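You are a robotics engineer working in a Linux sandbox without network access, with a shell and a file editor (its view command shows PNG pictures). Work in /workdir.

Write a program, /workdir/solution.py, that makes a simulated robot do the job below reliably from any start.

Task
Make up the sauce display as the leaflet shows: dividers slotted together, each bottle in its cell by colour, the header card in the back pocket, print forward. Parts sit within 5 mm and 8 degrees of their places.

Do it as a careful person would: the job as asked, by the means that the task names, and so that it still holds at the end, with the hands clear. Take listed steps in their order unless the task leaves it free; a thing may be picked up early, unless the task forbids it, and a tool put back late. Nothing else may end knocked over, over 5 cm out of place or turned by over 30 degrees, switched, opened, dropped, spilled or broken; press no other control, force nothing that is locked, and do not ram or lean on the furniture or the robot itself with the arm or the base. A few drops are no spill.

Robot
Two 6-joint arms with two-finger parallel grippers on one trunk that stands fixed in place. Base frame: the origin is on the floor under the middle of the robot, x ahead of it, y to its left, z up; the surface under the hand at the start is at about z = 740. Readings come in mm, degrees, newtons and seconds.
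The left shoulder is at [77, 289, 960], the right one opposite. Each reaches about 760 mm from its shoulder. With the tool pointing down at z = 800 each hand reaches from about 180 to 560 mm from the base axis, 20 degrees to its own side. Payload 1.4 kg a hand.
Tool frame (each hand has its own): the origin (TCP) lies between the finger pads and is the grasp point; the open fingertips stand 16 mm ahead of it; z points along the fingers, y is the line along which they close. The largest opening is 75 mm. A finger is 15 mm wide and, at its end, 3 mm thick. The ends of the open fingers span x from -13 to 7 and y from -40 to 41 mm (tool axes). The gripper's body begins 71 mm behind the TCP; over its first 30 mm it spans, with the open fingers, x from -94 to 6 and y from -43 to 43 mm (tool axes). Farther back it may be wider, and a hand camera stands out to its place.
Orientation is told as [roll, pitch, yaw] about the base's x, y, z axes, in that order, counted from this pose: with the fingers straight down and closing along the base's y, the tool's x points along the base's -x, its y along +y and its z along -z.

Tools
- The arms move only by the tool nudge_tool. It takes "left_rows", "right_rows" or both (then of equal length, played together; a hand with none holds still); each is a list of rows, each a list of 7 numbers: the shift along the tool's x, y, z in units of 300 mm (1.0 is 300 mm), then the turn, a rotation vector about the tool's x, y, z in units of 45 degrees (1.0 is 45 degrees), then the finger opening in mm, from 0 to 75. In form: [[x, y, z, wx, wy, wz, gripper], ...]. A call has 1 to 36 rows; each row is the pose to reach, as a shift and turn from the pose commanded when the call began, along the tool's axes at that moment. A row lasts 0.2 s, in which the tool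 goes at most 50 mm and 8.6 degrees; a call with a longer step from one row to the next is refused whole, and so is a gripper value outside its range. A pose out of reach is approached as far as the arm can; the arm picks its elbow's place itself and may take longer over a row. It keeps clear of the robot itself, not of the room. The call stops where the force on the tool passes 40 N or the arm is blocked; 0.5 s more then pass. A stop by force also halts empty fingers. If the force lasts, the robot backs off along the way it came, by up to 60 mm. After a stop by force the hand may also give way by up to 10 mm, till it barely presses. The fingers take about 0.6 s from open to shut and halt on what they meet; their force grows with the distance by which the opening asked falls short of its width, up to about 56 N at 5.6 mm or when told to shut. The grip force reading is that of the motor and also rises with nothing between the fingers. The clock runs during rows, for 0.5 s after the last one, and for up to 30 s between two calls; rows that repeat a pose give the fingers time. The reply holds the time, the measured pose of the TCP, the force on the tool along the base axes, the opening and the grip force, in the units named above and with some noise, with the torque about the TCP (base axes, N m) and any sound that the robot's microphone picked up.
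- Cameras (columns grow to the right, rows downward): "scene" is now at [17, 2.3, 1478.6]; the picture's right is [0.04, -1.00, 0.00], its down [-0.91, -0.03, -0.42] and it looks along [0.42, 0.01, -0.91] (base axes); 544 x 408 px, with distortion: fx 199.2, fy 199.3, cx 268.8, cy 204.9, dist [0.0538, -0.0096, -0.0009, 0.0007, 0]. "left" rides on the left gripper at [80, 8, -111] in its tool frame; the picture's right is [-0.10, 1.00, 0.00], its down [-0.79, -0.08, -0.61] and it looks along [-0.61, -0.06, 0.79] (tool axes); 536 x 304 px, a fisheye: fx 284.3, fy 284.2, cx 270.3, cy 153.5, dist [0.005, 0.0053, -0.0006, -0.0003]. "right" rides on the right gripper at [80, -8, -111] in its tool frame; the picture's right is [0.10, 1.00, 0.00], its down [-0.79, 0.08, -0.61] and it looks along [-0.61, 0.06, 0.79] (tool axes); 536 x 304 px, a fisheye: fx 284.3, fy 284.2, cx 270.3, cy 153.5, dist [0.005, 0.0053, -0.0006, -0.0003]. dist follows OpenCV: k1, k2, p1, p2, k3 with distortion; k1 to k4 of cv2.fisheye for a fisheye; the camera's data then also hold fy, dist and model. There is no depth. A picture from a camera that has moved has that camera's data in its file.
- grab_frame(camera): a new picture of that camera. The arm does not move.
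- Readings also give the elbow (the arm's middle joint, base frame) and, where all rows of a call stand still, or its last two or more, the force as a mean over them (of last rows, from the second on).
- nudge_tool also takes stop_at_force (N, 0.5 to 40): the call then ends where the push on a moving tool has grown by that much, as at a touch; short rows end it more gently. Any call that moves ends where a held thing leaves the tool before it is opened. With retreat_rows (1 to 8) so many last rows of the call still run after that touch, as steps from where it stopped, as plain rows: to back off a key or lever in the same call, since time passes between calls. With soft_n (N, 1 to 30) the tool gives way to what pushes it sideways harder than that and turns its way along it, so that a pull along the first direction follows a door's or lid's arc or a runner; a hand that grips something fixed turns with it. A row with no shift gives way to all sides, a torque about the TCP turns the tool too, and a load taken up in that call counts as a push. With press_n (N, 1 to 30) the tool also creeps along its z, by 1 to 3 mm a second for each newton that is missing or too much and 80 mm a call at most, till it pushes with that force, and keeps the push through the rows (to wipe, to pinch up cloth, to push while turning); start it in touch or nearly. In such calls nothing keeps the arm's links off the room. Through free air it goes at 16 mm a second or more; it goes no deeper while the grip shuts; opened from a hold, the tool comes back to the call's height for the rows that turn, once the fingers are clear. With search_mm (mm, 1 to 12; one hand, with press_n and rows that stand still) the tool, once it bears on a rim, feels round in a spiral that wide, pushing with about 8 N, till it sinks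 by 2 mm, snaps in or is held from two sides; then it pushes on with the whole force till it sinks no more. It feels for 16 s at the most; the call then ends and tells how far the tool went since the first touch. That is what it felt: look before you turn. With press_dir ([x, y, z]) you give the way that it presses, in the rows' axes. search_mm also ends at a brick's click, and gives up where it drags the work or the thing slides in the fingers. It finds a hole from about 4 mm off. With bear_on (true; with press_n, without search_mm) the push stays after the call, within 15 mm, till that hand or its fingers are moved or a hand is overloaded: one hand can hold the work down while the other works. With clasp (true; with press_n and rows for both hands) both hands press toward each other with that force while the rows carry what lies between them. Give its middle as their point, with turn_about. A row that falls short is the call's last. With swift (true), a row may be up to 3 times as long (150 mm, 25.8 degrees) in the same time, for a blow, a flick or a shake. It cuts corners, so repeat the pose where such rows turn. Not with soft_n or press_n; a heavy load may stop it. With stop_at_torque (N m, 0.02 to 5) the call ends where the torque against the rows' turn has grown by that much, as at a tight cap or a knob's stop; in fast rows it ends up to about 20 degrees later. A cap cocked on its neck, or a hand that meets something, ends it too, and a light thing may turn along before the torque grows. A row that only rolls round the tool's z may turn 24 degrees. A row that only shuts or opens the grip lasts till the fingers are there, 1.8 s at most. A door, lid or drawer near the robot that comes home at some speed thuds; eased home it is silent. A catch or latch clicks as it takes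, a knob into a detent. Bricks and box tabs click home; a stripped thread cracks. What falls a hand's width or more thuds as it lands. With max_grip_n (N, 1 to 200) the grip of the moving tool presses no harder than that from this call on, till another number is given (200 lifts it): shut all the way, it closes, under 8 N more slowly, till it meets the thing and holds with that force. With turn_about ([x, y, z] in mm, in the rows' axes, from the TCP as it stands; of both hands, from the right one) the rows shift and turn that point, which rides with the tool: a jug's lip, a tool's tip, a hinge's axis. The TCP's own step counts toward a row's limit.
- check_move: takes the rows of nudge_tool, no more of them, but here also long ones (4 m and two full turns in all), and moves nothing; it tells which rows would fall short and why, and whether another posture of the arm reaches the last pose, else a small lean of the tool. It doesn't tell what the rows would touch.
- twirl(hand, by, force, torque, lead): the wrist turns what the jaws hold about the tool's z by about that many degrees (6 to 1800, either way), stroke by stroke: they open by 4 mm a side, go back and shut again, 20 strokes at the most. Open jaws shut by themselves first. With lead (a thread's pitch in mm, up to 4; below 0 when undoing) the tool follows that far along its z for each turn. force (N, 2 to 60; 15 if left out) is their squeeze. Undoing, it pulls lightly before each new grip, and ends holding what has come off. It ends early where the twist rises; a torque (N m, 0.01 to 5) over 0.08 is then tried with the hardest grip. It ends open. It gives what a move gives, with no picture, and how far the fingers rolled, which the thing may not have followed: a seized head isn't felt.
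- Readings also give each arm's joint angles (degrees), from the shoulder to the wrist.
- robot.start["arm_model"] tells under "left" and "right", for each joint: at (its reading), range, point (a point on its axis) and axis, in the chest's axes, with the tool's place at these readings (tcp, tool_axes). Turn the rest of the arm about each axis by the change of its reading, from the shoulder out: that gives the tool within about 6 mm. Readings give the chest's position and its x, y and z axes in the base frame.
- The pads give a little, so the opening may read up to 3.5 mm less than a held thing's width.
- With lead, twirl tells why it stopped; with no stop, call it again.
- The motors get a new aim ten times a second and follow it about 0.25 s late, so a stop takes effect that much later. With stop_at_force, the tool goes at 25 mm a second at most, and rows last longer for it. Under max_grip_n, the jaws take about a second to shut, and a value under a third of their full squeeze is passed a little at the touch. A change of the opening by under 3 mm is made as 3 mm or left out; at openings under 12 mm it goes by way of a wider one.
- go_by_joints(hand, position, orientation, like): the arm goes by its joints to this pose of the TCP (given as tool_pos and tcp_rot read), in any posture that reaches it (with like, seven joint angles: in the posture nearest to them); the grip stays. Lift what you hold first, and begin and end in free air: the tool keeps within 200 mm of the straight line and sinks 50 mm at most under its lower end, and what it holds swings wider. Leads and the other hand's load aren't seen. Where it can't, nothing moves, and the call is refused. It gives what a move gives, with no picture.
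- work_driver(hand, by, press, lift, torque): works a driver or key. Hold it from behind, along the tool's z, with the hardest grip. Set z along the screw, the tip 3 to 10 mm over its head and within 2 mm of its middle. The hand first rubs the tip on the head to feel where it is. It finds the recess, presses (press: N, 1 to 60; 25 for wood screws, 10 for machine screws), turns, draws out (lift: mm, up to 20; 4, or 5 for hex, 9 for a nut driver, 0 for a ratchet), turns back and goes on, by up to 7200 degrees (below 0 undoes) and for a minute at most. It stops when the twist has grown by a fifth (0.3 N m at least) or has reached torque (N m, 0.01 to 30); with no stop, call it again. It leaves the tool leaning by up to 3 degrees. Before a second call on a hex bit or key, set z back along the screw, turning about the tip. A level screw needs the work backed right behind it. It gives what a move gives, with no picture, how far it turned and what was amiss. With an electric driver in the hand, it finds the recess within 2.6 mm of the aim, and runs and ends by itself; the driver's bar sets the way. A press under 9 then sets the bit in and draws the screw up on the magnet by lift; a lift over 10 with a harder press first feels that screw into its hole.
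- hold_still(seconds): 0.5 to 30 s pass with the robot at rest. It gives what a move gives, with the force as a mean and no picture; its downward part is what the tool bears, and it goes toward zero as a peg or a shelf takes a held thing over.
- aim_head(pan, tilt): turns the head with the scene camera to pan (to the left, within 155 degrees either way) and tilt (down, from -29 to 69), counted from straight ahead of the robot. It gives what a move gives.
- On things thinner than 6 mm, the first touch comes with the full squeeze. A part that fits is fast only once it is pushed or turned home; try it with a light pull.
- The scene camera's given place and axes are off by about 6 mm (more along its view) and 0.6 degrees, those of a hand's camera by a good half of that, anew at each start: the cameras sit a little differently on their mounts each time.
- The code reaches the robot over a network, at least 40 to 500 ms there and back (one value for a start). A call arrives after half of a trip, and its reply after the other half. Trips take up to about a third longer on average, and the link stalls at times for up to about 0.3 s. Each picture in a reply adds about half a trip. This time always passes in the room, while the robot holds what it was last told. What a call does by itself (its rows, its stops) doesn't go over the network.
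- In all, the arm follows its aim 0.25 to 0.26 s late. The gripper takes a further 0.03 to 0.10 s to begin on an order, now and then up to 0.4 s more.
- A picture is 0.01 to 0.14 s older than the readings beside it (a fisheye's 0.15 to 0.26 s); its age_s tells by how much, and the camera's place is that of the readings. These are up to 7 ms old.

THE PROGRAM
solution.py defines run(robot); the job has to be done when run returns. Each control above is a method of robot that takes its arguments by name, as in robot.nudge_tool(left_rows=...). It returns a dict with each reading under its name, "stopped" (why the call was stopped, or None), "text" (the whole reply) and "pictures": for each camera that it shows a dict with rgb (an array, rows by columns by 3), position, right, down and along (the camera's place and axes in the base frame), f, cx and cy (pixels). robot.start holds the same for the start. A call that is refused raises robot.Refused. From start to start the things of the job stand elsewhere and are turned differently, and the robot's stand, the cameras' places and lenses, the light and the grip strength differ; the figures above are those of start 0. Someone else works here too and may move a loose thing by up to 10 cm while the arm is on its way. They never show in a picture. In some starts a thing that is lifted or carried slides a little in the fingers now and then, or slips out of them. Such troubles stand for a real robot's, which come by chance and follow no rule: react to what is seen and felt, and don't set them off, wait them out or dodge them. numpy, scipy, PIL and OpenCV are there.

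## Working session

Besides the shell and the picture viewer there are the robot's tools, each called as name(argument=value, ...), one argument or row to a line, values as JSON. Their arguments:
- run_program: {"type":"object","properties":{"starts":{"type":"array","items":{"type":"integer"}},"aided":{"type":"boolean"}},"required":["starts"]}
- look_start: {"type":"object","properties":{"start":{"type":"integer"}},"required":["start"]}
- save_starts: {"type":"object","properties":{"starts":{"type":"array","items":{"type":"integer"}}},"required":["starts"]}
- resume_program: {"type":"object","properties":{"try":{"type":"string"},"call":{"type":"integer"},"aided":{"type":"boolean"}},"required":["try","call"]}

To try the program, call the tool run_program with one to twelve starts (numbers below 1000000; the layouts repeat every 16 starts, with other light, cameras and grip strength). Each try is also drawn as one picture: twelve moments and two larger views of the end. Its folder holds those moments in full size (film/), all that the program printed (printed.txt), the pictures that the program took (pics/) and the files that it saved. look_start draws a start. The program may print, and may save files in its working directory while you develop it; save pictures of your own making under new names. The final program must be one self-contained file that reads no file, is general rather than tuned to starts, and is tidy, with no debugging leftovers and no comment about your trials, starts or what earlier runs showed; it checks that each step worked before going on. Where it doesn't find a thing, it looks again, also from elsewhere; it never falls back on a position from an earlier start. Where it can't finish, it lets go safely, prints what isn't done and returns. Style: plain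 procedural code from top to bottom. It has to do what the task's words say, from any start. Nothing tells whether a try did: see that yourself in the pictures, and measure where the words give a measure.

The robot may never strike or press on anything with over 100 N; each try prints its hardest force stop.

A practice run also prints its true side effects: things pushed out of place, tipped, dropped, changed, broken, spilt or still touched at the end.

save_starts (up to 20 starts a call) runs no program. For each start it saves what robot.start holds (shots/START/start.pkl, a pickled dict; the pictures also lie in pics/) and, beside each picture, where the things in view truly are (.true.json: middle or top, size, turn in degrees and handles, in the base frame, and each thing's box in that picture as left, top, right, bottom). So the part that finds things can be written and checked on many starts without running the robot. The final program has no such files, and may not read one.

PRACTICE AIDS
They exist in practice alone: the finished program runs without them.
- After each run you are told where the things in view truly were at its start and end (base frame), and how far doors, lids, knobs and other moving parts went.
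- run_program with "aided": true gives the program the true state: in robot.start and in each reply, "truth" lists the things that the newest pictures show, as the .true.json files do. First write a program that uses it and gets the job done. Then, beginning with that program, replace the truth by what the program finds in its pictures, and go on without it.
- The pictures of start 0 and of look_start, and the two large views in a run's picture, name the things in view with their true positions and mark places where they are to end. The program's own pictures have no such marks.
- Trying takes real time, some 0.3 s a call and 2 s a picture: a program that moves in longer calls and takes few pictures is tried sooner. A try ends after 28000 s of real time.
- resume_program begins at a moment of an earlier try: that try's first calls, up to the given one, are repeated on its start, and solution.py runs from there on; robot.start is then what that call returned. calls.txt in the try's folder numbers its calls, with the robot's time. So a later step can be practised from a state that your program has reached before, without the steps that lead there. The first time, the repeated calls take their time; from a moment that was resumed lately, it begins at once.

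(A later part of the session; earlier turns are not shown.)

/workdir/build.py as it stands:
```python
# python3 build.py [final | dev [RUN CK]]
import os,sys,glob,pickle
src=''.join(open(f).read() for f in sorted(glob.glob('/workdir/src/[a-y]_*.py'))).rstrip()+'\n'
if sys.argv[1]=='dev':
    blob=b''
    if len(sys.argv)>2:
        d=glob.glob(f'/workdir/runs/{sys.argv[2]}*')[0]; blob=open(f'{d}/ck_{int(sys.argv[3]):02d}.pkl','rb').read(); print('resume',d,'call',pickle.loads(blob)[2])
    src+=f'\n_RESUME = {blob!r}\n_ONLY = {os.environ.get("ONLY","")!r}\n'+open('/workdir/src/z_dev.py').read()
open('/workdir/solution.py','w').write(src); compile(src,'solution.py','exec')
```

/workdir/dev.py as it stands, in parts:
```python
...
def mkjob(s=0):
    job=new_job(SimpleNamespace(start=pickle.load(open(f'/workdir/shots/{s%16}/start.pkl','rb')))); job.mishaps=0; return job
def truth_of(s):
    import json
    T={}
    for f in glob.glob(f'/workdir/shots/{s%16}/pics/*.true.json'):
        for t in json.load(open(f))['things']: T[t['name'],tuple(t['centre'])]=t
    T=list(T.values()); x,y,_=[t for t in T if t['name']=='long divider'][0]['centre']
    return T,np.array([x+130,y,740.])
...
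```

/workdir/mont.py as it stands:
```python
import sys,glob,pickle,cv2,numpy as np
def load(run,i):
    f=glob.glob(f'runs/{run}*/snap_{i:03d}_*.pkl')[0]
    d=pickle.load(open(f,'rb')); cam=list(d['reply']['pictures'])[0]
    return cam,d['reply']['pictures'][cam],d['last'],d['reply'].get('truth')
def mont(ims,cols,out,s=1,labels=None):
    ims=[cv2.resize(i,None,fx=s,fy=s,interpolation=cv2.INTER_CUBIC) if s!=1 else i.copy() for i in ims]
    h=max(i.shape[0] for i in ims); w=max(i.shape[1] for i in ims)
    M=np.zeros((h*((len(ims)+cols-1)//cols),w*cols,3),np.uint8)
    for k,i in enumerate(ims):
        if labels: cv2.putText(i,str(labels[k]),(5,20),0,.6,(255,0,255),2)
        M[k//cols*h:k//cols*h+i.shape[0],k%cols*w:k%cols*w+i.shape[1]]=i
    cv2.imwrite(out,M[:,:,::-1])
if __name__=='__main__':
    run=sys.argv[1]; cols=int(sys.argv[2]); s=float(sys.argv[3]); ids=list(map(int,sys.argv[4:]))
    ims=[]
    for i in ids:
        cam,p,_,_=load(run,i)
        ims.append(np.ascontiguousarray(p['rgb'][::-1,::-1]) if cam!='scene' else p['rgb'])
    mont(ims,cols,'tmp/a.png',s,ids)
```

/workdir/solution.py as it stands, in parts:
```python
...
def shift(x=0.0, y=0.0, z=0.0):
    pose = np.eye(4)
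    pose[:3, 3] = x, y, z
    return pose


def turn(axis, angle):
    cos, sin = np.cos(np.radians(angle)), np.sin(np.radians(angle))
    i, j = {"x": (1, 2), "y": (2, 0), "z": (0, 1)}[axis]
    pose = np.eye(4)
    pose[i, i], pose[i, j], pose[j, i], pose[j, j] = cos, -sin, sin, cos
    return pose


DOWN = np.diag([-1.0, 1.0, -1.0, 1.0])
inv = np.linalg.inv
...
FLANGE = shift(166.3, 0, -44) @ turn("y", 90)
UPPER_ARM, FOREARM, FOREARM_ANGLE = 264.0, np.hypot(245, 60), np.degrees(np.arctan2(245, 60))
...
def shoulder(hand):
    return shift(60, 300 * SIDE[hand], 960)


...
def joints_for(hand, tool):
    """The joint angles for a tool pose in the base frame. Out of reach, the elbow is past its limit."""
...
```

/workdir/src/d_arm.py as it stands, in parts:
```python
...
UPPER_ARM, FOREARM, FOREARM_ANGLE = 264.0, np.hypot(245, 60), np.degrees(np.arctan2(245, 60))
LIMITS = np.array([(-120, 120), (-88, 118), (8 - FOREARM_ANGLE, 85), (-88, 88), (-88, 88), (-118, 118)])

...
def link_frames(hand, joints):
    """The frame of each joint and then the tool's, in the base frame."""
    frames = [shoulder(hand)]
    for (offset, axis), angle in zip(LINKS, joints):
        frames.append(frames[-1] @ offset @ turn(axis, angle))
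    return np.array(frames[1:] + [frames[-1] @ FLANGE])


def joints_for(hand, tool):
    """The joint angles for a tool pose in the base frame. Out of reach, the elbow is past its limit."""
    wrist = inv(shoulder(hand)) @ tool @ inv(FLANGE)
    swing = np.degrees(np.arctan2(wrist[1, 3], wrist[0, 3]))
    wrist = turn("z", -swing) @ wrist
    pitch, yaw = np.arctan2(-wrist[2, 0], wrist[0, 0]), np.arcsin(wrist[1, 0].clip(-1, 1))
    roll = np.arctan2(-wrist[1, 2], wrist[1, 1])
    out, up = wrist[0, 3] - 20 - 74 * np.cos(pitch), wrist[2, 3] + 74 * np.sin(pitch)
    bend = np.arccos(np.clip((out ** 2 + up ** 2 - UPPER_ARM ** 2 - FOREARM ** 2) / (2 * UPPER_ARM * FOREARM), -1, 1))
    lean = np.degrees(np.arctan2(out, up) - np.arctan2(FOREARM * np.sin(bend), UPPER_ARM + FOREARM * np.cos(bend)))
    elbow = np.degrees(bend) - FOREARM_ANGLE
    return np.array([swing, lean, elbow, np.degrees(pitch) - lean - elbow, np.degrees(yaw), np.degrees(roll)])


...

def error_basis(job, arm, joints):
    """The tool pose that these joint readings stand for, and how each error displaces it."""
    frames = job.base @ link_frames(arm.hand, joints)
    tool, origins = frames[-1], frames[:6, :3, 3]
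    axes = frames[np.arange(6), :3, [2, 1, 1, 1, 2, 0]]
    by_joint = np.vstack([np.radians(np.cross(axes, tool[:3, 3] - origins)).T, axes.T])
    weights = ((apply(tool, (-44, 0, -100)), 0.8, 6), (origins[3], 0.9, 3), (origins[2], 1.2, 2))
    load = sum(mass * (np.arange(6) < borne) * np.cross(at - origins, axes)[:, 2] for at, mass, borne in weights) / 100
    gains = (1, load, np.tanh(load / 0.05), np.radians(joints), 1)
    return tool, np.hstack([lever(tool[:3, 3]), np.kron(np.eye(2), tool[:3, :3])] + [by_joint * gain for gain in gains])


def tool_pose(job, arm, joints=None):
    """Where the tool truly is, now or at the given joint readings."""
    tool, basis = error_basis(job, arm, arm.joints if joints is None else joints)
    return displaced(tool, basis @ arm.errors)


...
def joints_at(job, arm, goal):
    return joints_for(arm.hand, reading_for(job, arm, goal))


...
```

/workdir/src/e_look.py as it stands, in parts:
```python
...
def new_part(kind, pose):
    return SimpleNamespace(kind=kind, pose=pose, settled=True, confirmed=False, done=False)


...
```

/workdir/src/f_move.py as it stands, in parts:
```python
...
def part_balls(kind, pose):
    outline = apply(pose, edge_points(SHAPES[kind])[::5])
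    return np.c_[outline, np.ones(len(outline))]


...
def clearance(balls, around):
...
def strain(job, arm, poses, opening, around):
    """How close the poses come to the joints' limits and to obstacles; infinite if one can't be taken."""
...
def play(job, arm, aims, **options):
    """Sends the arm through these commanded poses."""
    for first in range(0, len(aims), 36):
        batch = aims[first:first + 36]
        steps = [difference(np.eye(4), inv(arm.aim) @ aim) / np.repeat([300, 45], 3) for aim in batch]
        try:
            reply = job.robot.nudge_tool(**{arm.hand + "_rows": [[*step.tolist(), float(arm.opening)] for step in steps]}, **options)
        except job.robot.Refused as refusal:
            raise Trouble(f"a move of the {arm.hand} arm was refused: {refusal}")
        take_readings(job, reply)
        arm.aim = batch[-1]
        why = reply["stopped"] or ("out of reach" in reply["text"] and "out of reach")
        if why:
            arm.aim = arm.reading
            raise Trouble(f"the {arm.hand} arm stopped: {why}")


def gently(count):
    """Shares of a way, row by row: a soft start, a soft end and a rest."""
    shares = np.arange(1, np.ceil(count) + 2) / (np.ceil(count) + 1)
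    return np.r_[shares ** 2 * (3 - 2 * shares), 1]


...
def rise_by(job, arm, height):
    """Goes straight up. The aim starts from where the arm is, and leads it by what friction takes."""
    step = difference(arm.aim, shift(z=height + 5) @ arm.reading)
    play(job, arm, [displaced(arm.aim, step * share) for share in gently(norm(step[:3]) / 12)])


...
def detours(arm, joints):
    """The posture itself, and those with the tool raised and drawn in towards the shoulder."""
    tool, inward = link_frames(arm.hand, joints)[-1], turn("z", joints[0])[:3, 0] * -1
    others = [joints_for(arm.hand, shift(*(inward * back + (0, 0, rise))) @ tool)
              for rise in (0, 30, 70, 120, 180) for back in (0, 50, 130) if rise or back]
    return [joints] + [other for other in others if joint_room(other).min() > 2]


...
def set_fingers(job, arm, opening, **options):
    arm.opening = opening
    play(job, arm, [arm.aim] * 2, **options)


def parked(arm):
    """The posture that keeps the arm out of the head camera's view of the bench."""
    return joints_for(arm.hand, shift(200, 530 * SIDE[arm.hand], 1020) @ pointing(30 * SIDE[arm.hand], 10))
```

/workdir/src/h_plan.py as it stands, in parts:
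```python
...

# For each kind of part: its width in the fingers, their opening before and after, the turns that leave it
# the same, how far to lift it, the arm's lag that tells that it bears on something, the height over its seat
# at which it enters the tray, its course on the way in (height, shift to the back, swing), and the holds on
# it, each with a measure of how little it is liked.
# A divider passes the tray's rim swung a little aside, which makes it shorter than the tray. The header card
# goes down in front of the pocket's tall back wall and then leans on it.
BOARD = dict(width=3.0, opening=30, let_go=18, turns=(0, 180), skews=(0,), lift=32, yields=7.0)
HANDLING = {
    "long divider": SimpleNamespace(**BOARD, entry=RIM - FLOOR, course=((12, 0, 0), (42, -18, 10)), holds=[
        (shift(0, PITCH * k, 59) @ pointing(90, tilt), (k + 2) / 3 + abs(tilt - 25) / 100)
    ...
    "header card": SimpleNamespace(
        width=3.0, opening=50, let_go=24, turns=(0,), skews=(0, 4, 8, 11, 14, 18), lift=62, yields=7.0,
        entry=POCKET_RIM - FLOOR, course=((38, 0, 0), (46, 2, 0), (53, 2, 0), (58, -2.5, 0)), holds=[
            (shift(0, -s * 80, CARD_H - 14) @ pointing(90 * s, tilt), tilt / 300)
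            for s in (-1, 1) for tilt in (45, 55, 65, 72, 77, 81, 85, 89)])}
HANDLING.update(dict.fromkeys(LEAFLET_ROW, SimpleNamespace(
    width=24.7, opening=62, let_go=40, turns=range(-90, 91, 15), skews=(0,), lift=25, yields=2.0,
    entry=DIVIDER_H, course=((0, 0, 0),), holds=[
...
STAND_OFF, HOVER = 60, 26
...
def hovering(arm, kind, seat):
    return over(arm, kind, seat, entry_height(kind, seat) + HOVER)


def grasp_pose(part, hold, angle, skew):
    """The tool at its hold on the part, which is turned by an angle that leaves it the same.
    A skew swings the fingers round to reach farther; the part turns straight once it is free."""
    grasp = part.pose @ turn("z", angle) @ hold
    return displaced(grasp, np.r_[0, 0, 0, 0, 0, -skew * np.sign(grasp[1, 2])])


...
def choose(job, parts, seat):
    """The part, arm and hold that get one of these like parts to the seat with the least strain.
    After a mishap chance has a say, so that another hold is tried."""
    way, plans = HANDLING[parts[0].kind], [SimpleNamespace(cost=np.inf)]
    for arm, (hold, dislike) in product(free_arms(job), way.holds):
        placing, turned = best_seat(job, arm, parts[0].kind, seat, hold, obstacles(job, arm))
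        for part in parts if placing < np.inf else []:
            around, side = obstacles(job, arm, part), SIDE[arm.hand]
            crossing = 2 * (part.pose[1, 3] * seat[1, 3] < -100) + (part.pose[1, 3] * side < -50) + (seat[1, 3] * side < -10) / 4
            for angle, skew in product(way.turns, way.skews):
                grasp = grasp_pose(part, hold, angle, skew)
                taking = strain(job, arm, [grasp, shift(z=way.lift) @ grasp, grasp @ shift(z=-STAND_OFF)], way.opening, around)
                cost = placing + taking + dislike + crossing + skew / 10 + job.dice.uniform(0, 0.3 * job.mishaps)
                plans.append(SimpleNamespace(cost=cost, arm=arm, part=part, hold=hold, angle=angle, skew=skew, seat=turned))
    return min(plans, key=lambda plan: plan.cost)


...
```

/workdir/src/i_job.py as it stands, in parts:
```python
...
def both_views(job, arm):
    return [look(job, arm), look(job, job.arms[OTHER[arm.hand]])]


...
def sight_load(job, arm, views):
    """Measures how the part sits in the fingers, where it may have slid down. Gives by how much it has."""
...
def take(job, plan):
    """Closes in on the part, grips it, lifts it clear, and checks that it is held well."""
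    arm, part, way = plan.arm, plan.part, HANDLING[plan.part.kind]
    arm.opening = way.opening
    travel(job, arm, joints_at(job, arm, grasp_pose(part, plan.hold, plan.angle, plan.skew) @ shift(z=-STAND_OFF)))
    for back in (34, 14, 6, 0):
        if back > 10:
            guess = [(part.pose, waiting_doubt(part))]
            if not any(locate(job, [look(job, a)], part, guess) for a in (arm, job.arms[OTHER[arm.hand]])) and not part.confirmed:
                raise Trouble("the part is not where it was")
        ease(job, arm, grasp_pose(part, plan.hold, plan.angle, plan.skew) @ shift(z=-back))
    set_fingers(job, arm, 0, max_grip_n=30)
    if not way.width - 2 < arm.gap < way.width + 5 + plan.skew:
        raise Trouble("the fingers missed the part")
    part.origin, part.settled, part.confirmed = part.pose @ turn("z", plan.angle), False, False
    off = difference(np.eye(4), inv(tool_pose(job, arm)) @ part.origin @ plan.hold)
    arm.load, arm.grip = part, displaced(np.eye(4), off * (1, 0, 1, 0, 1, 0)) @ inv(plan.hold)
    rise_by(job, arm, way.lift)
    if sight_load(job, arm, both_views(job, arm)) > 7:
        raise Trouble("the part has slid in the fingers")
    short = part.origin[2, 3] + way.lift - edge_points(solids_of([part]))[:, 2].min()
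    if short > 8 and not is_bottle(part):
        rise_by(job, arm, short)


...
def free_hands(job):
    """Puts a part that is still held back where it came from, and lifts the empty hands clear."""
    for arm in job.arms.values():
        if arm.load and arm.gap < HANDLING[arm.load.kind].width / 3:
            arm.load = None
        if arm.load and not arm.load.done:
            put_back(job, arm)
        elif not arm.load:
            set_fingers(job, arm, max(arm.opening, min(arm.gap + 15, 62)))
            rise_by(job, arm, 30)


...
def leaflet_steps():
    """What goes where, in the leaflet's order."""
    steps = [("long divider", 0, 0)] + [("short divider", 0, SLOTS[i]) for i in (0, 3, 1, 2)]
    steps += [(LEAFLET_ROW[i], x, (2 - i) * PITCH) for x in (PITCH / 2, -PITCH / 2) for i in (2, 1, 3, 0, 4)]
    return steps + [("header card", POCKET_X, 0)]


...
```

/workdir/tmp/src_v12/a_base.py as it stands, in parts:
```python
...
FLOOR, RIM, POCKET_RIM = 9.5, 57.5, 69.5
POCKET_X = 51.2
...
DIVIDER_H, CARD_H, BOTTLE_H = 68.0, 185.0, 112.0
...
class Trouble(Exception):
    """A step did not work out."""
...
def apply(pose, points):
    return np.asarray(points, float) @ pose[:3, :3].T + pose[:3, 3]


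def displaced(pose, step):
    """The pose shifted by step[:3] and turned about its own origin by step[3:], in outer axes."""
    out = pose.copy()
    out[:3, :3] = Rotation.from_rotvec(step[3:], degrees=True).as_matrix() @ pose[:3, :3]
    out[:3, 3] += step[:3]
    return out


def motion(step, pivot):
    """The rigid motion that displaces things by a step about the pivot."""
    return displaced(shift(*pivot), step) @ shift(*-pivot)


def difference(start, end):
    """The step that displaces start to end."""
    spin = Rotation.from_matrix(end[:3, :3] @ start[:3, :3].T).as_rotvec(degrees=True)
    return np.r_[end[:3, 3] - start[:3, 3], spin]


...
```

```bash
cd /workdir; cat dev.py | head -40; python3 - <<'E'
import pickle,sys
sys.path.insert(0,'.')
from solution import *
def rd(r,hand):
    roll,pitch,yaw=r[hand+'_tcp_rot']; return shift(*r[hand + "_tool_pos"]) @ turn("z", yaw) @ turn("y", pitch) @ turn("x", roll) @ DOWN
def ext(hand,tool):
    wrist = inv(shoulder(hand)) @ tool @ inv(FLANGE)
    swing = np.degrees(np.arctan2(wrist[1, 3], wrist[0, 3]))
    wrist = turn("z", -swing) @ wrist
    pitch = np.arctan2(-wrist[2, 0], wrist[0, 0])
    out, up = wrist[0, 3] - 20 - 74 * np.cos(pitch), wrist[2, 3] + 74 * np.sin(pitch)
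    return np.hypot(out,up)-UPPER_ARM-FOREARM
import re
for s in (18,22,24,30):
    log,_=pickle.load(open(f'runs/013_start{s}/log.pkl','rb'))
    prev=None
    for n,name,k,r in log:
        if name=='nudge_tool':
            if 'out of reach' in r['text']:
                h='left' if 'left_rows' in k else 'right'
                j=joints_for(h,rd(r,h))
                print(s,n,h,j.round(1),'bend',round(j[2]+FOREARM_ANGLE,1),'ext',round(ext(h,rd(r,h)),1),'aim~',round(ext(h,shift(z=45)@rd(prev,h)),1),re.search(r'\(row.*?\)',r['text']).group(0))
            prev=r
E
```

```text
import os; os.environ.setdefault('OMP_NUM_THREADS','1'); os.environ.setdefault('OPENBLAS_NUM_THREADS','1')
import glob,pickle,time,sys
for f in sorted(glob.glob('/workdir/src/[a-y]_*.py')): exec(compile(open(f).read(),f,'exec'))
from mont import mont,load
np.set_printoptions(precision=2,suppress=True,linewidth=170)
def overlay(p,camera,solids,s=3,box=None,show=None,flip=True):
    im=cv2.resize(p['rgb'],None,fx=s,fy=s,interpolation=cv2.INTER_CUBIC)
    sh=solids if show is None else show
    if sh:
        X=np.vstack([x['points'] for x in sh]); T=np.vstack([x['tangents'] for x in sh])
        i,_,lk=match_edges(p,camera,solids,X,T,2,True); off,hh=best_offsets(lk,2)
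        for (u,v),o,h in zip((project(p,camera,X[i])+.5)*s-.5,off,hh): cv2.circle(im,(int(round(u)),int(round(v))),1,(255,255,255) if h>.6 and abs(o)<1 else (255,0,255) if h>.6 else (0,255,255),-1)
    if box is not None: im=im[int(max(0,box[1])*s):int(box[3]*s),int(max(0,box[0])*s):int(box[2]*s)]
    return np.ascontiguousarray(im[::-1,::-1] if p['model']=='fisheye' and flip else im)
def true_parts(tr,org):
    out=[]
    for t in tr:
        if t['name'] in('display tray','leaflet') or not('bottle' in t['name'] or t['name'] in SHAPES): continue
        n=t['name']; k=n.split()[0] if 'bottle' in n else n
        c=np.array(t['centre'])-org; c[2]=t['foot_top_z'][0]-740
        if n=='header card': c[2]=6
        out.append((k,shift(*c)@turn('z',90 if n=='short divider' else 0)))
    return out
def mkjob(s=0):
    job=new_job(SimpleNamespace(start=pickle.load(open(f'/workdir/shots/{s%16}/start.pkl','rb')))); job.mishaps=0; return job
def truth_of(s):
    import json
    T={}
    for f in glob.glob(f'/workdir/shots/{s%16}/pics/*.true.json'):
        for t in json.load(open(f))['things']: T[t['name'],tuple(t['centre'])]=t
    T=list(T.values()); x,y,_=[t for t in T if t['name']=='long divider'][0]['centre']
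    return T,np.array([x+130,y,740.])
def snaps(run):
    d=glob.glob(f'/workdir/runs/{run}*')[0]; S,org=pickle.load(open(d+'/snaps.pkl','rb'))
    try: idx=pickle.load(open(d+'/idx.pkl','rb'))
    except Exception:
        idx={int(cv2.imread(f).sum()):f for f in glob.glob(d+'/pics/*.png')}; pickle.dump(idx,open(d+'/idx.pkl','wb'))
    out=[]
    for n,p,key,cam,kind,pose,rest,hands,a,truth in S:
        out.append(SimpleNamespace(n=n,p=p,file=idx[key],cam=cam,kind=kind,pose=pose,rest=rest,hands=hands,args=a,truth=truth,org=org,run=run))
18 82 right [ 11.3  66.9 -64.2  28.6  72.9 -28.8] bend 12.1 ext -2.9 aim~ 6.5 (row 3: the arm is stretched; short by 4.0 mm and 4.0 degrees)
18 90 right [ 11.3  69.5 -69.   31.7  73.  -29.6] bend 7.2 ext -1.0 aim~ 14.2 (row 1: the arm is stretched; short by 3.0 mm and 2.0 degrees)
18 95 left [ -7.   27.8 -57.9  88.1  -2.5   3.8] bend 18.3 ext -6.6 aim~ 30.2 (row 1: joint 4 at its end (1 is at the shoulder)
18 100 left [ -7.   27.5 -56.8  87.5  -2.5   3.8] bend 19.4 ext -7.4 aim~ 30.2 (row 1: joint 4 at its end (1 is at the shoulder)
18 104 right [ 11.4  71.9 -73.7  35.7  73.  -31.2] bend 2.5 ext -0.1 aim~ 13.4 (row 2: the arm is stretched; short by 5.0 mm and 2.0 degrees)
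18 117 right [ 11.3  70.1 -71.8  34.   74.3 -30.3] bend 4.5 ext -0.4 aim~ 3.4 (row 6: the arm is stretched; short by 5.0 mm and 0.0 degrees)
22 52 left [ -6.8  74.4 -75.2  12.1 -69.9  14.7] bend 1.0 ext -0.0 aim~ 4.3 (row 5: the arm is stretched; short by 5.0 mm and 0.0 degrees)
22 57 left [ -6.7  74.6 -76.2  13.3 -69.9  14.6] bend 0.0 ext 0.1 aim~ 13.9 (row 2: the arm is stretched; short by 12.0 mm and 0.0 degrees)
22 62 left [ -6.8  73.  -73.   12.2 -69.9  14.4] bend 3.2 ext -0.2 aim~ 13.5 (row 2: the arm is stretched; short by 13.0 mm and 0.0 degrees)
22 67 left [ -6.8  73.8 -76.2  14.4 -69.9  14.8] bend 0.0 ext 0.1 aim~ 13.9 (row 2: the arm is stretched; short by 12.0 mm and 0.0 degrees)
22 72 left [ -6.8  71.2 -71.8  12.3 -69.9  14.5] bend 4.4 ext -0.4 aim~ 14.4 (row 2: the arm is stretched; short by 13.0 mm and 0.0 degrees)
24 54 right [ 20.5  72.2 -72.4  29.5  64.4 -20.7] bend 3.8 ext -0.3 aim~ 11.8 (row 1: the arm is stretched; short by 4.0 mm and 0.0 degrees)
24 61 right [ 20.5  70.7 -72.5  30.8  64.7 -20.1] bend 3.7 ext -0.3 aim~ 14.2 (row 2: the arm is stretched; short by 8.0 mm and 0.0 degrees)
24 66 left [  7.3  32.2 -56.   87.7 -10.6  18.6] bend 20.2 ext -8.0 aim~ 25.7 (row 1: joint 4 at its end (1 is at the shoulder)
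24 71 left [  7.2  31.9 -55.8  87.6 -10.5  18.6] bend 20.5 ext -8.2 aim~ 26.1 (row 2: joint 4 at its end (1 is at the shoulder)
24 76 left [  7.2  32.  -56.2  87.9 -10.6  18.6] bend 20.1 ext -7.9 aim~ 26.1 (row 1: joint 4 at its end (1 is at the shoulder)
30 53 left [-11.1  79.3 -68.4   7.4 -65.9  19.6] bend 7.8 ext -1.2 aim~ 6.1 (row 2: the arm is stretched; short by 4.0 mm and 3.0 degrees)
30 57 left [-11.   78.7 -67.5   7.3 -66.   20.3] bend 8.8 ext -1.5 aim~ 6.1 (row 2: the arm is stretched; short by 8.0 mm and 0.0 degrees)
30 61 left [-11.   78.6 -67.    7.8 -65.   22.3] bend 9.2 ext -1.7 aim~ 5.9 (row 2: the arm is stretched; short by 11.0 mm and 0.0 degrees)
```

```bash
cd /workdir; python3 - <<'E'
import pickle
s=pickle.load(open('shots/0/start.pkl','rb'))
for j in s['arm_model']['left']['joints'] if isinstance(s['arm_model']['left'],dict) and 'joints' in s['arm_model']['left'] else [s['arm_model']['left']]: print(j)
E
cat t19.py
```

```text
{'at': [32.98, 18.99, 0.0, 83.63, 77.12, 90.1, 32.74], 'range': [[-148.0, 173.0], [-88.0, 118.0], [0.0, 0.0], [2.0, 175.0], [-88.0, 88.0], [2.0, 178.0], [-118.0, 118.0]], 'point': [[60.0, 300.0, -40.9], [76.8, 289.1, 0.0], [76.8, 289.1, 0.0], [148.8, 242.3, 249.6], [360.4, 105.1, 254.7], [393.8, 83.4, 180.8], [360.9, 104.9, 145.4]], 'axis': [[0.0, 0.0, -1.0], [0.5443, 0.8389, 0.0], [0.0, 0.0, 0.0], [0.5443, 0.8389, 0.0], [0.5443, 0.8389, 0.0], [0.8389, -0.5443, 0.0046], [-0.0048, 0.001, 1.0]], 'slides': [False, False, False, False, False, False, False], 'tcp': [317.5, 104.9, 14.2], 'tool_axes': [[-1.0, 0.0041, -0.0048], [0.0041, 1.0, -0.001], [0.0048, -0.001, -1.0]]}
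# offline planning check with true positions and a perfect robot
from dev import *
import dev
def fake_play(job,arm,aims,**o):
    prev=arm.aim
    for a in aims:
        d=difference(prev,a); assert norm(d[:3])<50 and norm(d[3:])<8.6,d; prev=a
        assert joint_room(joints_for(arm.hand,a)).min()>0,joints_for(arm.hand,a)
    job.rows+=len(aims)+2.5; arm.aim=arm.reading=aims[-1]; arm.joints=joints_for(arm.hand,arm.aim); arm.gap=arm.opening if arm.opening else job.w; carry_load(job,arm)
dev.play=fake_play; dev.locate=lambda *a:True; dev.look=lambda *a:0
def fsurvey(job):
    for a in job.arms.values(): travel(job,a,parked(a))
_co=carry_out
def fco(job,p):
    kind=p.part.kind; job.w=HANDLING[kind].width
    job.out.append(f"{'*' if p.seat[2,3]<1 else ''}{kind[0]}{p.arm.hand[0].upper()}{np.degrees(np.arccos(-p.hold[2,2])):.0f}{'s%d'%p.skew if p.skew else ''}{'y%d'%p.hold[1,3] if kind[0]=='l' else ''}:{p.cost:.1f}"); _co(job,p)
def fwatch(job,h,p):
    q=h.joints; _w(job,h,p); k=p.part.kind; hv=hovering(p.arm,k,p.seat)
    job.out[-1]+='NOWATCH' if norm(q-h.joints)<1 else 'v%d'%(10*in_view(job,h,tool_pose(job,h),75,new_part(k,hv),solids_of(all_but(job,p.part))+placed(gripper(job.w),hv@p.hold)))
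_w=watch; dev.watch=fwatch
def fshow(job,arm,seat):
    _s(job,arm,seat); h=job.arms[OTHER[arm.hand]]; job.out[-1]+='show%d'%(10*in_view(job,h,tool_pose(job,h),3,arm.load,placed(gripper(3),tool_pose(job,arm))))
_s=show_load; dev.show_load=fshow
def frise(job,arm,h): fake_play(job,arm,[shift(z=h*k/8)@arm.aim for k in range(1,9)])
dev.survey=fsurvey; dev.carry_out=fco; dev.rise_by=frise
def one(s):
    T,org=truth_of(s); job=mkjob(); job.base=shift(*-org); job.rows=0; out=[f'L{s} {org[:2]}']; t=time.time()
    job.parts+=[new_part(k,x) for k,x in true_parts(T,org) if k in LEAFLET_ROW]; job.out=out
    dev.print=lambda *a:out.append('!'+str(a[0]))
    for a in job.arms.values(): a.joints=parked(a); a.aim=a.reading=link_frames(a.hand,a.joints)[-1]; a.gap=75
    for kind,x,y in leaflet_steps():
        try: do_step(job,kind,x,y)
        except (Trouble,AssertionError) as e:
            import traceback; out.append(f'!!{kind} {e!r} {[f.name for f in traceback.extract_tb(e.__traceback__)][3:]}'); break
    else: withdraw(job)
    return ' '.join(out)+f' [{time.time()-t:.0f}s, {job.rows*.2:.0f}s]'
from multiprocessing import Pool
print('\n'.join(Pool(2).map(one,list(map(int,sys.argv[1:])) or range(16),1)))
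```

```bash
cd /workdir; python3 - <<'E'
import re
def sub(f,a,b,n=1):
    s=open(f).read(); assert s.count(a)>=1,(f,a); open(f,'w').write(s.replace(a,b) if n==0 else s.replace(a,b,n))
sub('src/d_arm.py','LIMITS = np.array([(-120, 120), (-88, 118), (8 - FOREARM_ANGLE, 85), (-88, 88), (-88, 88), (-118, 118)])',
 'LIMITS = np.array([(-120, 120), (-88, 118), (13 - FOREARM_ANGLE, 85), (-88, 88), (-88, 88), (-118, 118)])')
sub('src/d_arm.py','''Out of reach, the elbow is past its limit."""''','''Out of reach, the elbow is all but straight."""''')
sub('src/d_arm.py','/ (2 * UPPER_ARM * FOREARM), -1, 1))','/ (2 * UPPER_ARM * FOREARM), -1, 0.997))')
sub('src/d_arm.py','''def error_basis(''','''def within_reach(hand, tool):
    """The tool pose itself, or the nearest one that the joints allow."""
    joints = joints_for(hand, tool)
    joints[3:] = joints[3:].clip(LIMITS[3:, 0] + 0.5, LIMITS[3:, 1] - 0.5)
    return link_frames(hand, joints)[-1]


def error_basis(''')
sub('src/f_move.py','batch = aims[first:first + 36]','batch = [within_reach(arm.hand, aim) for aim in aims[first:first + 36]]')
sub('src/f_move.py','''    """The posture itself, and those with the tool raised and drawn in towards the shoulder."""''','''    """The posture itself, and those with the tool drawn back, or raised and drawn in towards the shoulder."""''')
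sub('src/f_move.py','''for back in (0, 50, 130) if rise or back]
''','''for back in (0, 50, 130) if rise or back]
    others.append(joints_for(arm.hand, tool @ shift(z=-70)))
''')
sub('src/h_plan.py','''# For each kind of part: its width in the fingers, their opening before and after, the turns that leave it
# the same, how far to lift it, the arm's lag that tells that it bears on something, the height over its seat
# at which it enters the tray, its course on the way in (height, shift to the back, swing), and the holds on
# it, each with a measure of how little it is liked.
# A divider passes the tray's rim swung a little aside, which makes it shorter than the tray. The header card
# goes down in front of the pocket's tall back wall and then leans on it.
BOARD = dict(width=3.0, opening=30, let_go=18, turns=(0, 180), skews=(0,), lift=32, yields=7.0)''',
'''# For each kind of part: its width in the fingers, their opening before and after, the turns that leave it
# the same, the grip (N) and the height to lift it with, how far it may slide in the fingers, the arm's lag that
# tells that it bears on something, the height over its seat at which it enters the tray, its course on the way
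# in (height, shift to the back, swing), and the holds on it, each with a measure of how little it is liked.
# A divider passes the tray's rim swung a little aside, which makes it shorter than the tray. The header card is
# drawn with a light grip, or it would bind in its deep stand; it goes down in front of the pocket's tall back
# wall and then leans on it.
FIRM_GRIP = 30
BOARD = dict(width=3.0, opening=30, let_go=18, turns=(0, 180), skews=(0,), grip=FIRM_GRIP, lift=32, slide=12, yields=7.0)''')
sub('src/h_plan.py','''turns=(0,), skews=(0, 4, 8, 11, 14, 18), lift=62, yields=7.0,''','''turns=(0,), skews=(0, 4, 8, 12, 16, 20), grip=8, lift=75, slide=np.inf, yields=12.0,''')
sub('src/h_plan.py','shift(0, -s * 80, CARD_H - 14)','shift(0, -s * 80, CARD_H - 28)')
sub('src/h_plan.py','skews=(0,), lift=25, yields=2.0,','skews=(0,), grip=FIRM_GRIP, lift=25, slide=7, yields=2.0,')
sub('src/h_plan.py','''    return displaced(grasp, np.r_[0, 0, 0, 0, 0, -skew * np.sign(grasp[1, 2])])''','''    return motion(np.r_[0, 0, 0, 0, 0, -skew * np.sign(grasp[1, 2])], apply(grasp, (0, 0, -10))) @ grasp''')
sub('src/h_plan.py','''                taking = strain(job, arm, [grasp, shift(z=way.lift) @ grasp, grasp @ shift(z=-STAND_OFF)], way.opening, around)
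''','''                lifted = shift(z=way.lift + 5) @ grasp
                taking = strain(job, arm, [grasp, lifted, grasp @ shift(z=-STAND_OFF)], way.opening, around)
                if skew and clearance(part_balls(part.kind, lifted @ inv(hold)), around) < 0:
                    continue
''')
sub('src/h_plan.py','skew / 10','skew / 14')
sub('src/i_job.py','set_fingers(job, arm, 0, max_grip_n=30)','set_fingers(job, arm, 0, max_grip_n=way.grip)')
sub('src/i_job.py','''    part.origin, part.settled, part.confirmed = part.pose @ turn("z", plan.angle), False, False
    off = difference(np.eye(4), inv(tool_pose(job, arm)) @ part.origin @ plan.hold)
    arm.load, arm.grip = part, displaced(np.eye(4), off * (1, 0, 1, 0, 1, 0)) @ inv(plan.hold)
    rise_by(job, arm, way.lift)
    if sight_load(job, arm, both_views(job, arm)) > 7:
''','''    part.origin, gripped, aim = part.pose @ turn("z", plan.angle), tool_pose(job, arm), arm.aim
    rise_by(job, arm, way.lift)
    if arm.aim[2, 3] - arm.reading[2, 3] > 28:
        play(job, arm, [displaced(arm.aim, difference(arm.aim, aim) * share) for share in gently(6)])
        raise Trouble("the part binds in its stand")
    off = difference(np.eye(4), inv(gripped) @ part.origin @ plan.hold)
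    arm.load, arm.grip = part, displaced(np.eye(4), off * (1, 0, 1, 0, 1, 0)) @ inv(plan.hold)
    part.pose, part.settled, part.confirmed = tool_pose(job, arm) @ arm.grip, False, False
    if way.grip < FIRM_GRIP:
        set_fingers(job, arm, 0, max_grip_n=FIRM_GRIP)
    if sight_load(job, arm, both_views(job, arm)) > way.slide:
''')
sub('src/i_job.py','''        elif not arm.load:
            set_fingers''','''        elif not arm.load and tool_pose(job, arm)[2, 3] < 200:
            set_fingers''')
E
sed -i 's/        assert joint_room(joints_for(arm.hand,a)).min()>0,joints_for(arm.hand,a)/        assert norm(difference(a,within_reach(arm.hand,a)))<1,joints_for(arm.hand,a)/' t19.py
cat > t32.py <<'E'
# header plans on all layouts
from dev import *
def one(s):
    T,org=truth_of(s); job=mkjob(); job.base=shift(*-org)
    for a in job.arms.values(): a.joints=parked(a); a.aim=a.reading=link_frames(a.hand,a.joints)[-1]; a.gap=75
    job.lead=1; job.parts=job.parts[1:2]+[new_part(k,shift(x,y,FLOOR)) for k,x,y in leaflet_steps()[5:-1]]
    for p in job.parts[1:]: p.done=True
    p=choose(job,job.parts[:1],shift(POCKET_X,0,FLOOR))
    if p.cost==np.inf: return f'{s} {org} none'
    g=grasp_pose(p.part,p.hold,p.angle,p.skew)
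    return f"{s} {org[:2]} {p.arm.hand} tilt {np.degrees(np.arccos(-p.hold[2,2])):.0f} skew {p.skew} cost {p.cost:.2f} "+' '.join(str((joints_at(job,p.arm,x)+[0,0,FOREARM_ANGLE,0,0,0]).round().astype(int)[2:5]) for x in (g,shift(z=80)@g,p.seat@p.hold,hovering(p.arm,'header card',p.seat)@p.hold))
for s in (0,1,2,4,5,6,8,9,14,15): print(one(s))
E
python3 t32.py
```

```text
0 [465.   0.] right tilt 72 skew 4 cost 1.84 [46 32 68] [30 49 68] [70 28 70] [59 45 70]
1 [515. 100.] right tilt 89 skew 4 cost 1.85 [ 32 -28  71] [ 28 -16  71] [ 65 -44  73] [ 63 -32  73]
2 [515.  50.] right tilt 89 skew 4 cost 2.03 [ 40 -31  76] [ 36 -19  76] [ 70 -45  78] [ 67 -32  78]
4 [465. 150.] right tilt 89 skew 0 cost 1.13 [ 47 -36  69] [ 43 -24  69] [ 76 -51  66] [ 74 -38  66]
5 [515.   0.] right tilt 85 skew 8 cost 2.44 [ 47 -15  75] [41 -2 75] [66 -3 82] [59 11 82]
6 [565.   0.] left tilt 89 skew 16 cost 3.12 [ 32 -28 -68] [ 27 -17 -68] [ 51 -29 -84] [ 47 -17 -84]
8 [515. 150.] right tilt 89 skew 12 cost 1.98 [ 35 -31  57] [ 31 -20  57] [ 58 -41  68] [ 55 -29  68]
9 [515. -50.] left tilt 89 skew 4 cost 2.04 [ 40 -31 -76] [ 36 -19 -76] [ 70 -45 -78] [ 67 -32 -78]
14 [565. -50.] left tilt 89 skew 20 cost 2.96 [ 34 -30 -59] [ 29 -19 -59] [ 48 -33 -79] [ 45 -21 -79]
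15 [465. 100.] right tilt 81 skew 0 cost 1.31 [48 -4 71] [39 10 71] [ 78 -22  68] [72 -7 68]
```

```bash
cd /workdir; ONLY='S[-1:]' python3 build.py dev
```

```text
(no output)
```

run_program(
  starts=[32,34,37,38,40,46],
  aided=true,
)

```text
start 32: the program ran to its end; ended at 330 s after 185 calls; force stops 0; side effects: none; picture: runs/014_start32/film.png
truly, at the start (base frame, mm): long divider middle [335.0, 0.0, 780.0], turned -90.0 degrees; short divider middle [560.0, 250.0, 780.0], turned 0.0 degrees; short divider middle [560.0, 195.0, 780.0], turned 0.0 degrees; short divider middle [560.0, -195.0, 780.0], turned 0.0 degrees; short divider middle [560.0, -250.0, 780.0], turned 0.0 degrees; header card middle [590.0, 0.0, 838.0], turned -90.0 degrees; red sauce bottle middle [296.0, 321.0, 796.0], turned 138.0 degrees; red sauce bottle middle [453.0, 165.0, 796.0], turned -80.0 degrees; green sauce bottle middle [330.0, 227.0, 796.0], turned 64.0 degrees; green sauce bottle middle [504.0, 392.0, 796.0], turned -19.0 degrees; yellow sauce bottle middle [360.0, -342.0, 796.0], turned 110.0 degrees; yellow sauce bottle middle [468.0, 279.0, 796.0], turned -118.0 degrees; green sauce bottle middle [454.0, -191.0, 796.0], turned -95.0 degrees; green sauce bottle middle [568.0, -394.0, 796.0], turned -22.0 degrees; red sauce bottle middle [358.0, -215.0, 796.0], turned -60.0 degrees; red sauce bottle middle [444.0, -329.0, 796.0], turned 129.0 degrees
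truly, at the end (base frame, mm): long divider middle [335.0, 0.0, 780.0], turned -90.0 degrees; short divider middle [560.0, 250.0, 780.0], turned 0.0 degrees; short divider middle [560.0, 195.0, 780.0], turned 0.0 degrees; short divider middle [560.0, -195.0, 780.0], turned 0.0 degrees; short divider middle [560.0, -250.0, 780.0], turned 0.0 degrees; header card middle [487.0, -12.0, 885.0], turned -88.0 degrees; red sauce bottle middle [296.0, 321.0, 796.0], turned 138.0 degrees; red sauce bottle middle [453.0, 165.0, 796.0], turned -80.0 degrees; green sauce bottle middle [330.0, 227.0, 796.0], turned 64.0 degrees; green sauce bottle middle [504.0, 392.0, 796.0], turned -19.0 degrees; yellow sauce bottle middle [360.0, -342.0, 796.0], turned 110.0 degrees; yellow sauce bottle middle [468.0, 279.0, 796.0], turned -118.0 degrees; green sauce bottle middle [454.0, -191.0, 796.0], turned -95.0 degrees; green sauce bottle middle [568.0, -394.0, 796.0], turned -22.0 degrees; red sauce bottle middle [358.0, -215.0, 796.0], turned -60.0 degrees; red sauce bottle middle [444.0, -329.0, 796.0], turned 129.0 degrees
header card: the part does not stand in its place
header card: no such part is to be seen
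header card: no such part is to be seen
header card: no such part is to be seen
header card: no such part is to be seen
header card: no such part is to be seen
Stopped: too many mishaps. Not in the tray: header card

start 34: the program ran to its end; ended at 364 s after 205 calls; force stops 1, the hardest at 40 N; side effects: none; picture: runs/014_start34/film.png
truly, at the start (base frame, mm): long divider middle [385.0, 50.0, 780.0], turned -90.0 degrees; short divider middle [610.0, 300.0, 780.0], turned 0.0 degrees; short divider middle [610.0, 245.0, 780.0], turned 0.0 degrees; short divider middle [610.0, -145.0, 780.0], turned 0.0 degrees; short divider middle [610.0, -200.0, 780.0], turned 0.0 degrees; header card middle [640.0, 50.0, 838.0], turned -90.0 degrees; red sauce bottle middle [383.0, 371.0, 796.0], turned -83.0 degrees; red sauce bottle middle [468.0, 256.0, 796.0], turned 14.0 degrees; green sauce bottle middle [360.0, 282.0, 796.0], turned -66.0 degrees; green sauce bottle middle [577.0, 353.0, 796.0], turned 152.0 degrees; yellow sauce bottle middle [365.0, -228.0, 796.0], turned -146.0 degrees; yellow sauce bottle middle [479.0, 370.0, 796.0], turned -160.0 degrees; green sauce bottle middle [466.0, -124.0, 796.0], turned -155.0 degrees; green sauce bottle middle [521.0, -388.0, 796.0], turned -145.0 degrees; red sauce bottle middle [475.0, -205.0, 796.0], turned -94.0 degrees; red sauce bottle middle [450.0, -297.0, 796.0], turned 116.0 degrees
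truly, at the end (base frame, mm): long divider middle [385.0, 50.0, 780.0], turned -90.0 degrees; short divider middle [610.0, 300.0, 780.0], turned 0.0 degrees; short divider middle [610.0, 245.0, 780.0], turned 0.0 degrees; short divider middle [610.0, -145.0, 780.0], turned 0.0 degrees; short divider middle [610.0, -200.0, 780.0], turned 0.0 degrees; header card middle [706.0, 55.0, 779.0], turned -72.0 degrees; red sauce bottle middle [383.0, 371.0, 796.0], turned -83.0 degrees; red sauce bottle middle [468.0, 256.0, 796.0], turned 14.0 degrees; green sauce bottle middle [360.0, 282.0, 796.0], turned -66.0 degrees; green sauce bottle middle [577.0, 353.0, 796.0], turned 152.0 degrees; yellow sauce bottle middle [365.0, -228.0, 796.0], turned -146.0 degrees; yellow sauce bottle middle [479.0, 370.0, 796.0], turned -160.0 degrees; green sauce bottle middle [466.0, -124.0, 796.0], turned -155.0 degrees; green sauce bottle middle [521.0, -388.0, 796.0], turned -145.0 degrees; red sauce bottle middle [475.0, -205.0, 796.0], turned -94.0 degrees; red sauce bottle middle [450.0, -297.0, 796.0], turned 116.0 degrees
header card: the right arm stopped: stopped in row 7 (right hand): the force on the tool passed its limit at 40 N (the readings are from after the stop); the commanded pose is now the measured one
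header card: no such part is to be seen
header card: no such part is to be seen
header card: no such part is to be seen
header card: no such part is to be seen
header card: no such part is to be seen
Stopped: too many mishaps. Not in the tray: header card

start 37: the program ran to its end; ended at 334 s after 166 calls; force stops 1, the hardest at 44 N; side effects: none; picture: runs/014_start37/film.png
truly, at the start (base frame, mm): long divider middle [385.0, 0.0, 780.0], turned -90.0 degrees; short divider middle [610.0, 250.0, 780.0], turned 0.0 degrees; short divider middle [610.0, 195.0, 780.0], turned 0.0 degrees; short divider middle [610.0, -195.0, 780.0], turned 0.0 degrees; short divider middle [610.0, -250.0, 780.0], turned 0.0 degrees; header card middle [640.0, 0.0, 838.0], turned -90.0 degrees; red sauce bottle middle [345.0, 232.0, 796.0], turned 69.0 degrees; red sauce bottle middle [487.0, 163.0, 796.0], turned -155.0 degrees; green sauce bottle middle [380.0, 160.0, 796.0], turned 133.0 degrees; green sauce bottle middle [420.0, 296.0, 796.0], turned 122.0 degrees; yellow sauce bottle middle [415.0, -309.0, 796.0], turned -175.0 degrees; yellow sauce bottle middle [515.0, 304.0, 796.0], turned -47.0 degrees; green sauce bottle middle [515.0, -202.0, 796.0], turned -50.0 degrees; green sauce bottle middle [613.0, -308.0, 796.0], turned -174.0 degrees; red sauce bottle middle [386.0, -187.0, 796.0], turned -77.0 degrees; red sauce bottle middle [511.0, -314.0, 796.0], turned -103.0 degrees
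truly, at the end (base frame, mm): long divider middle [385.0, 0.0, 780.0], turned -90.0 degrees; short divider middle [610.0, 250.0, 780.0], turned 0.0 degrees; short divider middle [611.0, 197.0, 780.0], turned 0.0 degrees; short divider middle [610.0, -195.0, 780.0], turned 0.0 degrees; short divider middle [610.0, -250.0, 780.0], turned 0.0 degrees; header card middle [640.0, -11.0, 812.0], turned -90.0 degrees; red sauce bottle middle [345.0, 232.0, 796.0], turned 69.0 degrees; red sauce bottle middle [487.0, 163.0, 796.0], turned -155.0 degrees; green sauce bottle middle [380.0, 160.0, 796.0], turned 133.0 degrees; green sauce bottle middle [420.0, 296.0, 796.0], turned 122.0 degrees; yellow sauce bottle middle [415.0, -309.0, 796.0], turned -175.0 degrees; yellow sauce bottle middle [515.0, 304.0, 796.0], turned -47.0 degrees; green sauce bottle middle [515.0, -202.0, 796.0], turned -50.0 degrees; green sauce bottle middle [613.0, -308.0, 796.0], turned -174.0 degrees; red sauce bottle middle [386.0, -187.0, 796.0], turned -77.0 degrees; red sauce bottle middle [511.0, -314.0, 796.0], turned -103.0 degrees
header card: the left arm stopped: stopped in row 8 (left hand): the force on the tool passed its limit at 44 N (the readings are from after the stop); the commanded pose is now the measured one
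header card: no such part is to be seen
header card: no such part is to be seen
header card: no such part is to be seen
header card: no such part is to be seen
header card: no such part is to be seen
Stopped: too many mishaps. Not in the tray: header card

start 38: the program ran to its end; ended at 98 s after 67 calls; force stops 0; side effects: none; picture: runs/014_start38/film.png
truly, at the start (base frame, mm): long divider middle [435.0, 0.0, 780.0], turned -90.0 degrees; short divider middle [660.0, 250.0, 780.0], turned 0.0 degrees; short divider middle [660.0, 195.0, 780.0], turned 0.0 degrees; short divider middle [660.0, -195.0, 780.0], turned 0.0 degrees; short divider middle [660.0, -250.0, 780.0], turned 0.0 degrees; header card middle [690.0, 0.0, 838.0], turned -90.0 degrees; red sauce bottle middle [394.0, 303.0, 796.0], turned 53.0 degrees; red sauce bottle middle [533.0, 164.0, 796.0], turned -80.0 degrees; green sauce bottle middle [467.0, 169.0, 796.0], turned -64.0 degrees; green sauce bottle middle [534.0, 402.0, 796.0], turned -70.0 degrees; yellow sauce bottle middle [393.0, -307.0, 796.0], turned 13.0 degrees; yellow sauce bottle middle [523.0, 241.0, 796.0], turned -94.0 degrees; green sauce bottle middle [530.0, -181.0, 796.0], turned -136.0 degrees; green sauce bottle middle [522.0, -366.0, 796.0], turned -136.0 degrees; red sauce bottle middle [418.0, -226.0, 796.0], turned -121.0 degrees; red sauce bottle middle [517.0, -302.0, 796.0], turned 90.0 degrees
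truly, at the end (base frame, mm): long divider middle [435.0, 0.0, 780.0], turned -90.0 degrees; short divider middle [660.0, 250.0, 780.0], turned 0.0 degrees; short divider middle [660.0, 195.0, 780.0], turned 0.0 degrees; short divider middle [660.0, -195.0, 780.0], turned 0.0 degrees; short divider middle [660.0, -250.0, 780.0], turned 0.0 degrees; header card middle [690.0, 0.0, 838.0], turned -90.0 degrees; red sauce bottle middle [394.0, 303.0, 796.0], turned 53.0 degrees; red sauce bottle middle [533.0, 164.0, 796.0], turned -80.0 degrees; green sauce bottle middle [467.0, 169.0, 796.0], turned -64.0 degrees; green sauce bottle middle [534.0, 402.0, 796.0], turned -70.0 degrees; yellow sauce bottle middle [393.0, -307.0, 796.0], turned 13.0 degrees; yellow sauce bottle middle [523.0, 241.0, 796.0], turned -94.0 degrees; green sauce bottle middle [530.0, -181.0, 796.0], turned -136.0 degrees; green sauce bottle middle [522.0, -366.0, 796.0], turned -136.0 degrees; red sauce bottle middle [418.0, -226.0, 796.0], turned -121.0 degrees; red sauce bottle middle [517.0, -302.0, 796.0], turned 90.0 degrees
header card: the part is not within reach
header card: the part is not within reach
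header card: the part is not within reach
header card: the part is not within reach
header card: the part is not within reach
header card: the part is not within reach
Stopped: too many mishaps. Not in the tray: header card

start 40: the program ran to its end; ended at 101 s after 68 calls; force stops 0; side effects: none; picture: runs/014_start40/film.png
truly, at the start (base frame, mm): long divider middle [385.0, 150.0, 780.0], turned -90.0 degrees; short divider middle [610.0, 400.0, 780.0], turned 0.0 degrees; short divider middle [610.0, 345.0, 780.0], turned 0.0 degrees; short divider middle [610.0, -45.0, 780.0], turned 0.0 degrees; short divider middle [610.0, -100.0, 780.0], turned 0.0 degrees; header card middle [640.0, 150.0, 838.0], turned -90.0 degrees; red sauce bottle middle [457.0, 403.0, 796.0], turned 33.0 degrees; red sauce bottle middle [522.0, 357.0, 796.0], turned -2.0 degrees; green sauce bottle middle [452.0, 324.0, 796.0], turned 87.0 degrees; green sauce bottle middle [362.0, 508.0, 796.0], turned 126.0 degrees; yellow sauce bottle middle [361.0, -152.0, 796.0], turned 150.0 degrees; yellow sauce bottle middle [630.0, 498.0, 796.0], turned -121.0 degrees; green sauce bottle middle [498.0, -44.0, 796.0], turned -87.0 degrees; green sauce bottle middle [581.0, -256.0, 796.0], turned 121.0 degrees; red sauce bottle middle [341.0, 59.0, 796.0], turned 158.0 degrees; red sauce bottle middle [381.0, -57.0, 796.0], turned -62.0 degrees
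truly, at the end (base frame, mm): long divider middle [385.0, 150.0, 780.0], turned -90.0 degrees; short divider middle [610.0, 400.0, 780.0], turned 0.0 degrees; short divider middle [610.0, 345.0, 780.0], turned 0.0 degrees; short divider middle [610.0, -45.0, 780.0], turned 0.0 degrees; short divider middle [610.0, -100.0, 780.0], turned 0.0 degrees; header card middle [640.0, 150.0, 838.0], turned -90.0 degrees; red sauce bottle middle [457.0, 403.0, 796.0], turned 33.0 degrees; red sauce bottle middle [522.0, 357.0, 796.0], turned -2.0 degrees; green sauce bottle middle [452.0, 324.0, 796.0], turned 87.0 degrees; green sauce bottle middle [362.0, 508.0, 796.0], turned 126.0 degrees; yellow sauce bottle middle [361.0, -152.0, 796.0], turned 150.0 degrees; yellow sauce bottle middle [630.0, 498.0, 796.0], turned -121.0 degrees; green sauce bottle middle [498.0, -44.0, 796.0], turned -87.0 degrees; green sauce bottle middle [581.0, -256.0, 796.0], turned 121.0 degrees; red sauce bottle middle [341.0, 59.0, 796.0], turned 158.0 degrees; red sauce bottle middle [381.0, -57.0, 796.0], turned -62.0 degrees
header card: the part is not within reach
header card: the part is not within reach
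header card: the part is not within reach
header card: the part is not within reach
header card: the part is not within reach
header card: the part is not within reach
Stopped: too many mishaps. Not in the tray: header card

start 46: the program ran to its end; ended at 99 s after 67 calls; force stops 0; side effects: none; picture: runs/014_start46/film.png
truly, at the start (base frame, mm): long divider middle [435.0, -50.0, 780.0], turned -90.0 degrees; short divider middle [660.0, 200.0, 780.0], turned 0.0 degrees; short divider middle [660.0, 145.0, 780.0], turned 0.0 degrees; short divider middle [660.0, -245.0, 780.0], turned 0.0 degrees; short divider middle [660.0, -300.0, 780.0], turned 0.0 degrees; header card middle [690.0, -50.0, 838.0], turned -90.0 degrees; red sauce bottle middle [429.0, 293.0, 796.0], turned 71.0 degrees; red sauce bottle middle [520.0, 144.0, 796.0], turned -109.0 degrees; green sauce bottle middle [420.0, 175.0, 796.0], turned -178.0 degrees; green sauce bottle middle [502.0, 337.0, 796.0], turned -56.0 degrees; yellow sauce bottle middle [389.0, -361.0, 796.0], turned 92.0 degrees; yellow sauce bottle middle [696.0, 275.0, 796.0], turned 74.0 degrees; green sauce bottle middle [528.0, -246.0, 796.0], turned 159.0 degrees; green sauce bottle middle [540.0, -408.0, 796.0], turned -94.0 degrees; red sauce bottle middle [410.0, -224.0, 796.0], turned -112.0 degrees; red sauce bottle middle [531.0, -326.0, 796.0], turned 102.0 degrees
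truly, at the end (base frame, mm): long divider middle [435.0, -50.0, 780.0], turned -90.0 degrees; short divider middle [660.0, 200.0, 780.0], turned 0.0 degrees; short divider middle [660.0, 145.0, 780.0], turned 0.0 degrees; short divider middle [660.0, -245.0, 780.0], turned 0.0 degrees; short divider middle [660.0, -300.0, 780.0], turned 0.0 degrees; header card middle [690.0, -50.0, 838.0], turned -90.0 degrees; red sauce bottle middle [429.0, 293.0, 796.0], turned 71.0 degrees; red sauce bottle middle [520.0, 144.0, 796.0], turned -109.0 degrees; green sauce bottle middle [420.0, 175.0, 796.0], turned -178.0 degrees; green sauce bottle middle [502.0, 337.0, 796.0], turned -56.0 degrees; yellow sauce bottle middle [389.0, -361.0, 796.0], turned 92.0 degrees; yellow sauce bottle middle [696.0, 275.0, 796.0], turned 74.0 degrees; green sauce bottle middle [528.0, -246.0, 796.0], turned 159.0 degrees; green sauce bottle middle [540.0, -408.0, 796.0], turned -94.0 degrees; red sauce bottle middle [410.0, -224.0, 796.0], turned -112.0 degrees; red sauce bottle middle [531.0, -326.0, 796.0], turned 102.0 degrees
header card: the part is not within reach
header card: the part is not within reach
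header card: the part is not within reach
header card: the part is not within reach
header card: the part is not within reach
header card: the part is not within reach
Stopped: too many mishaps. Not in the tray: header card
```

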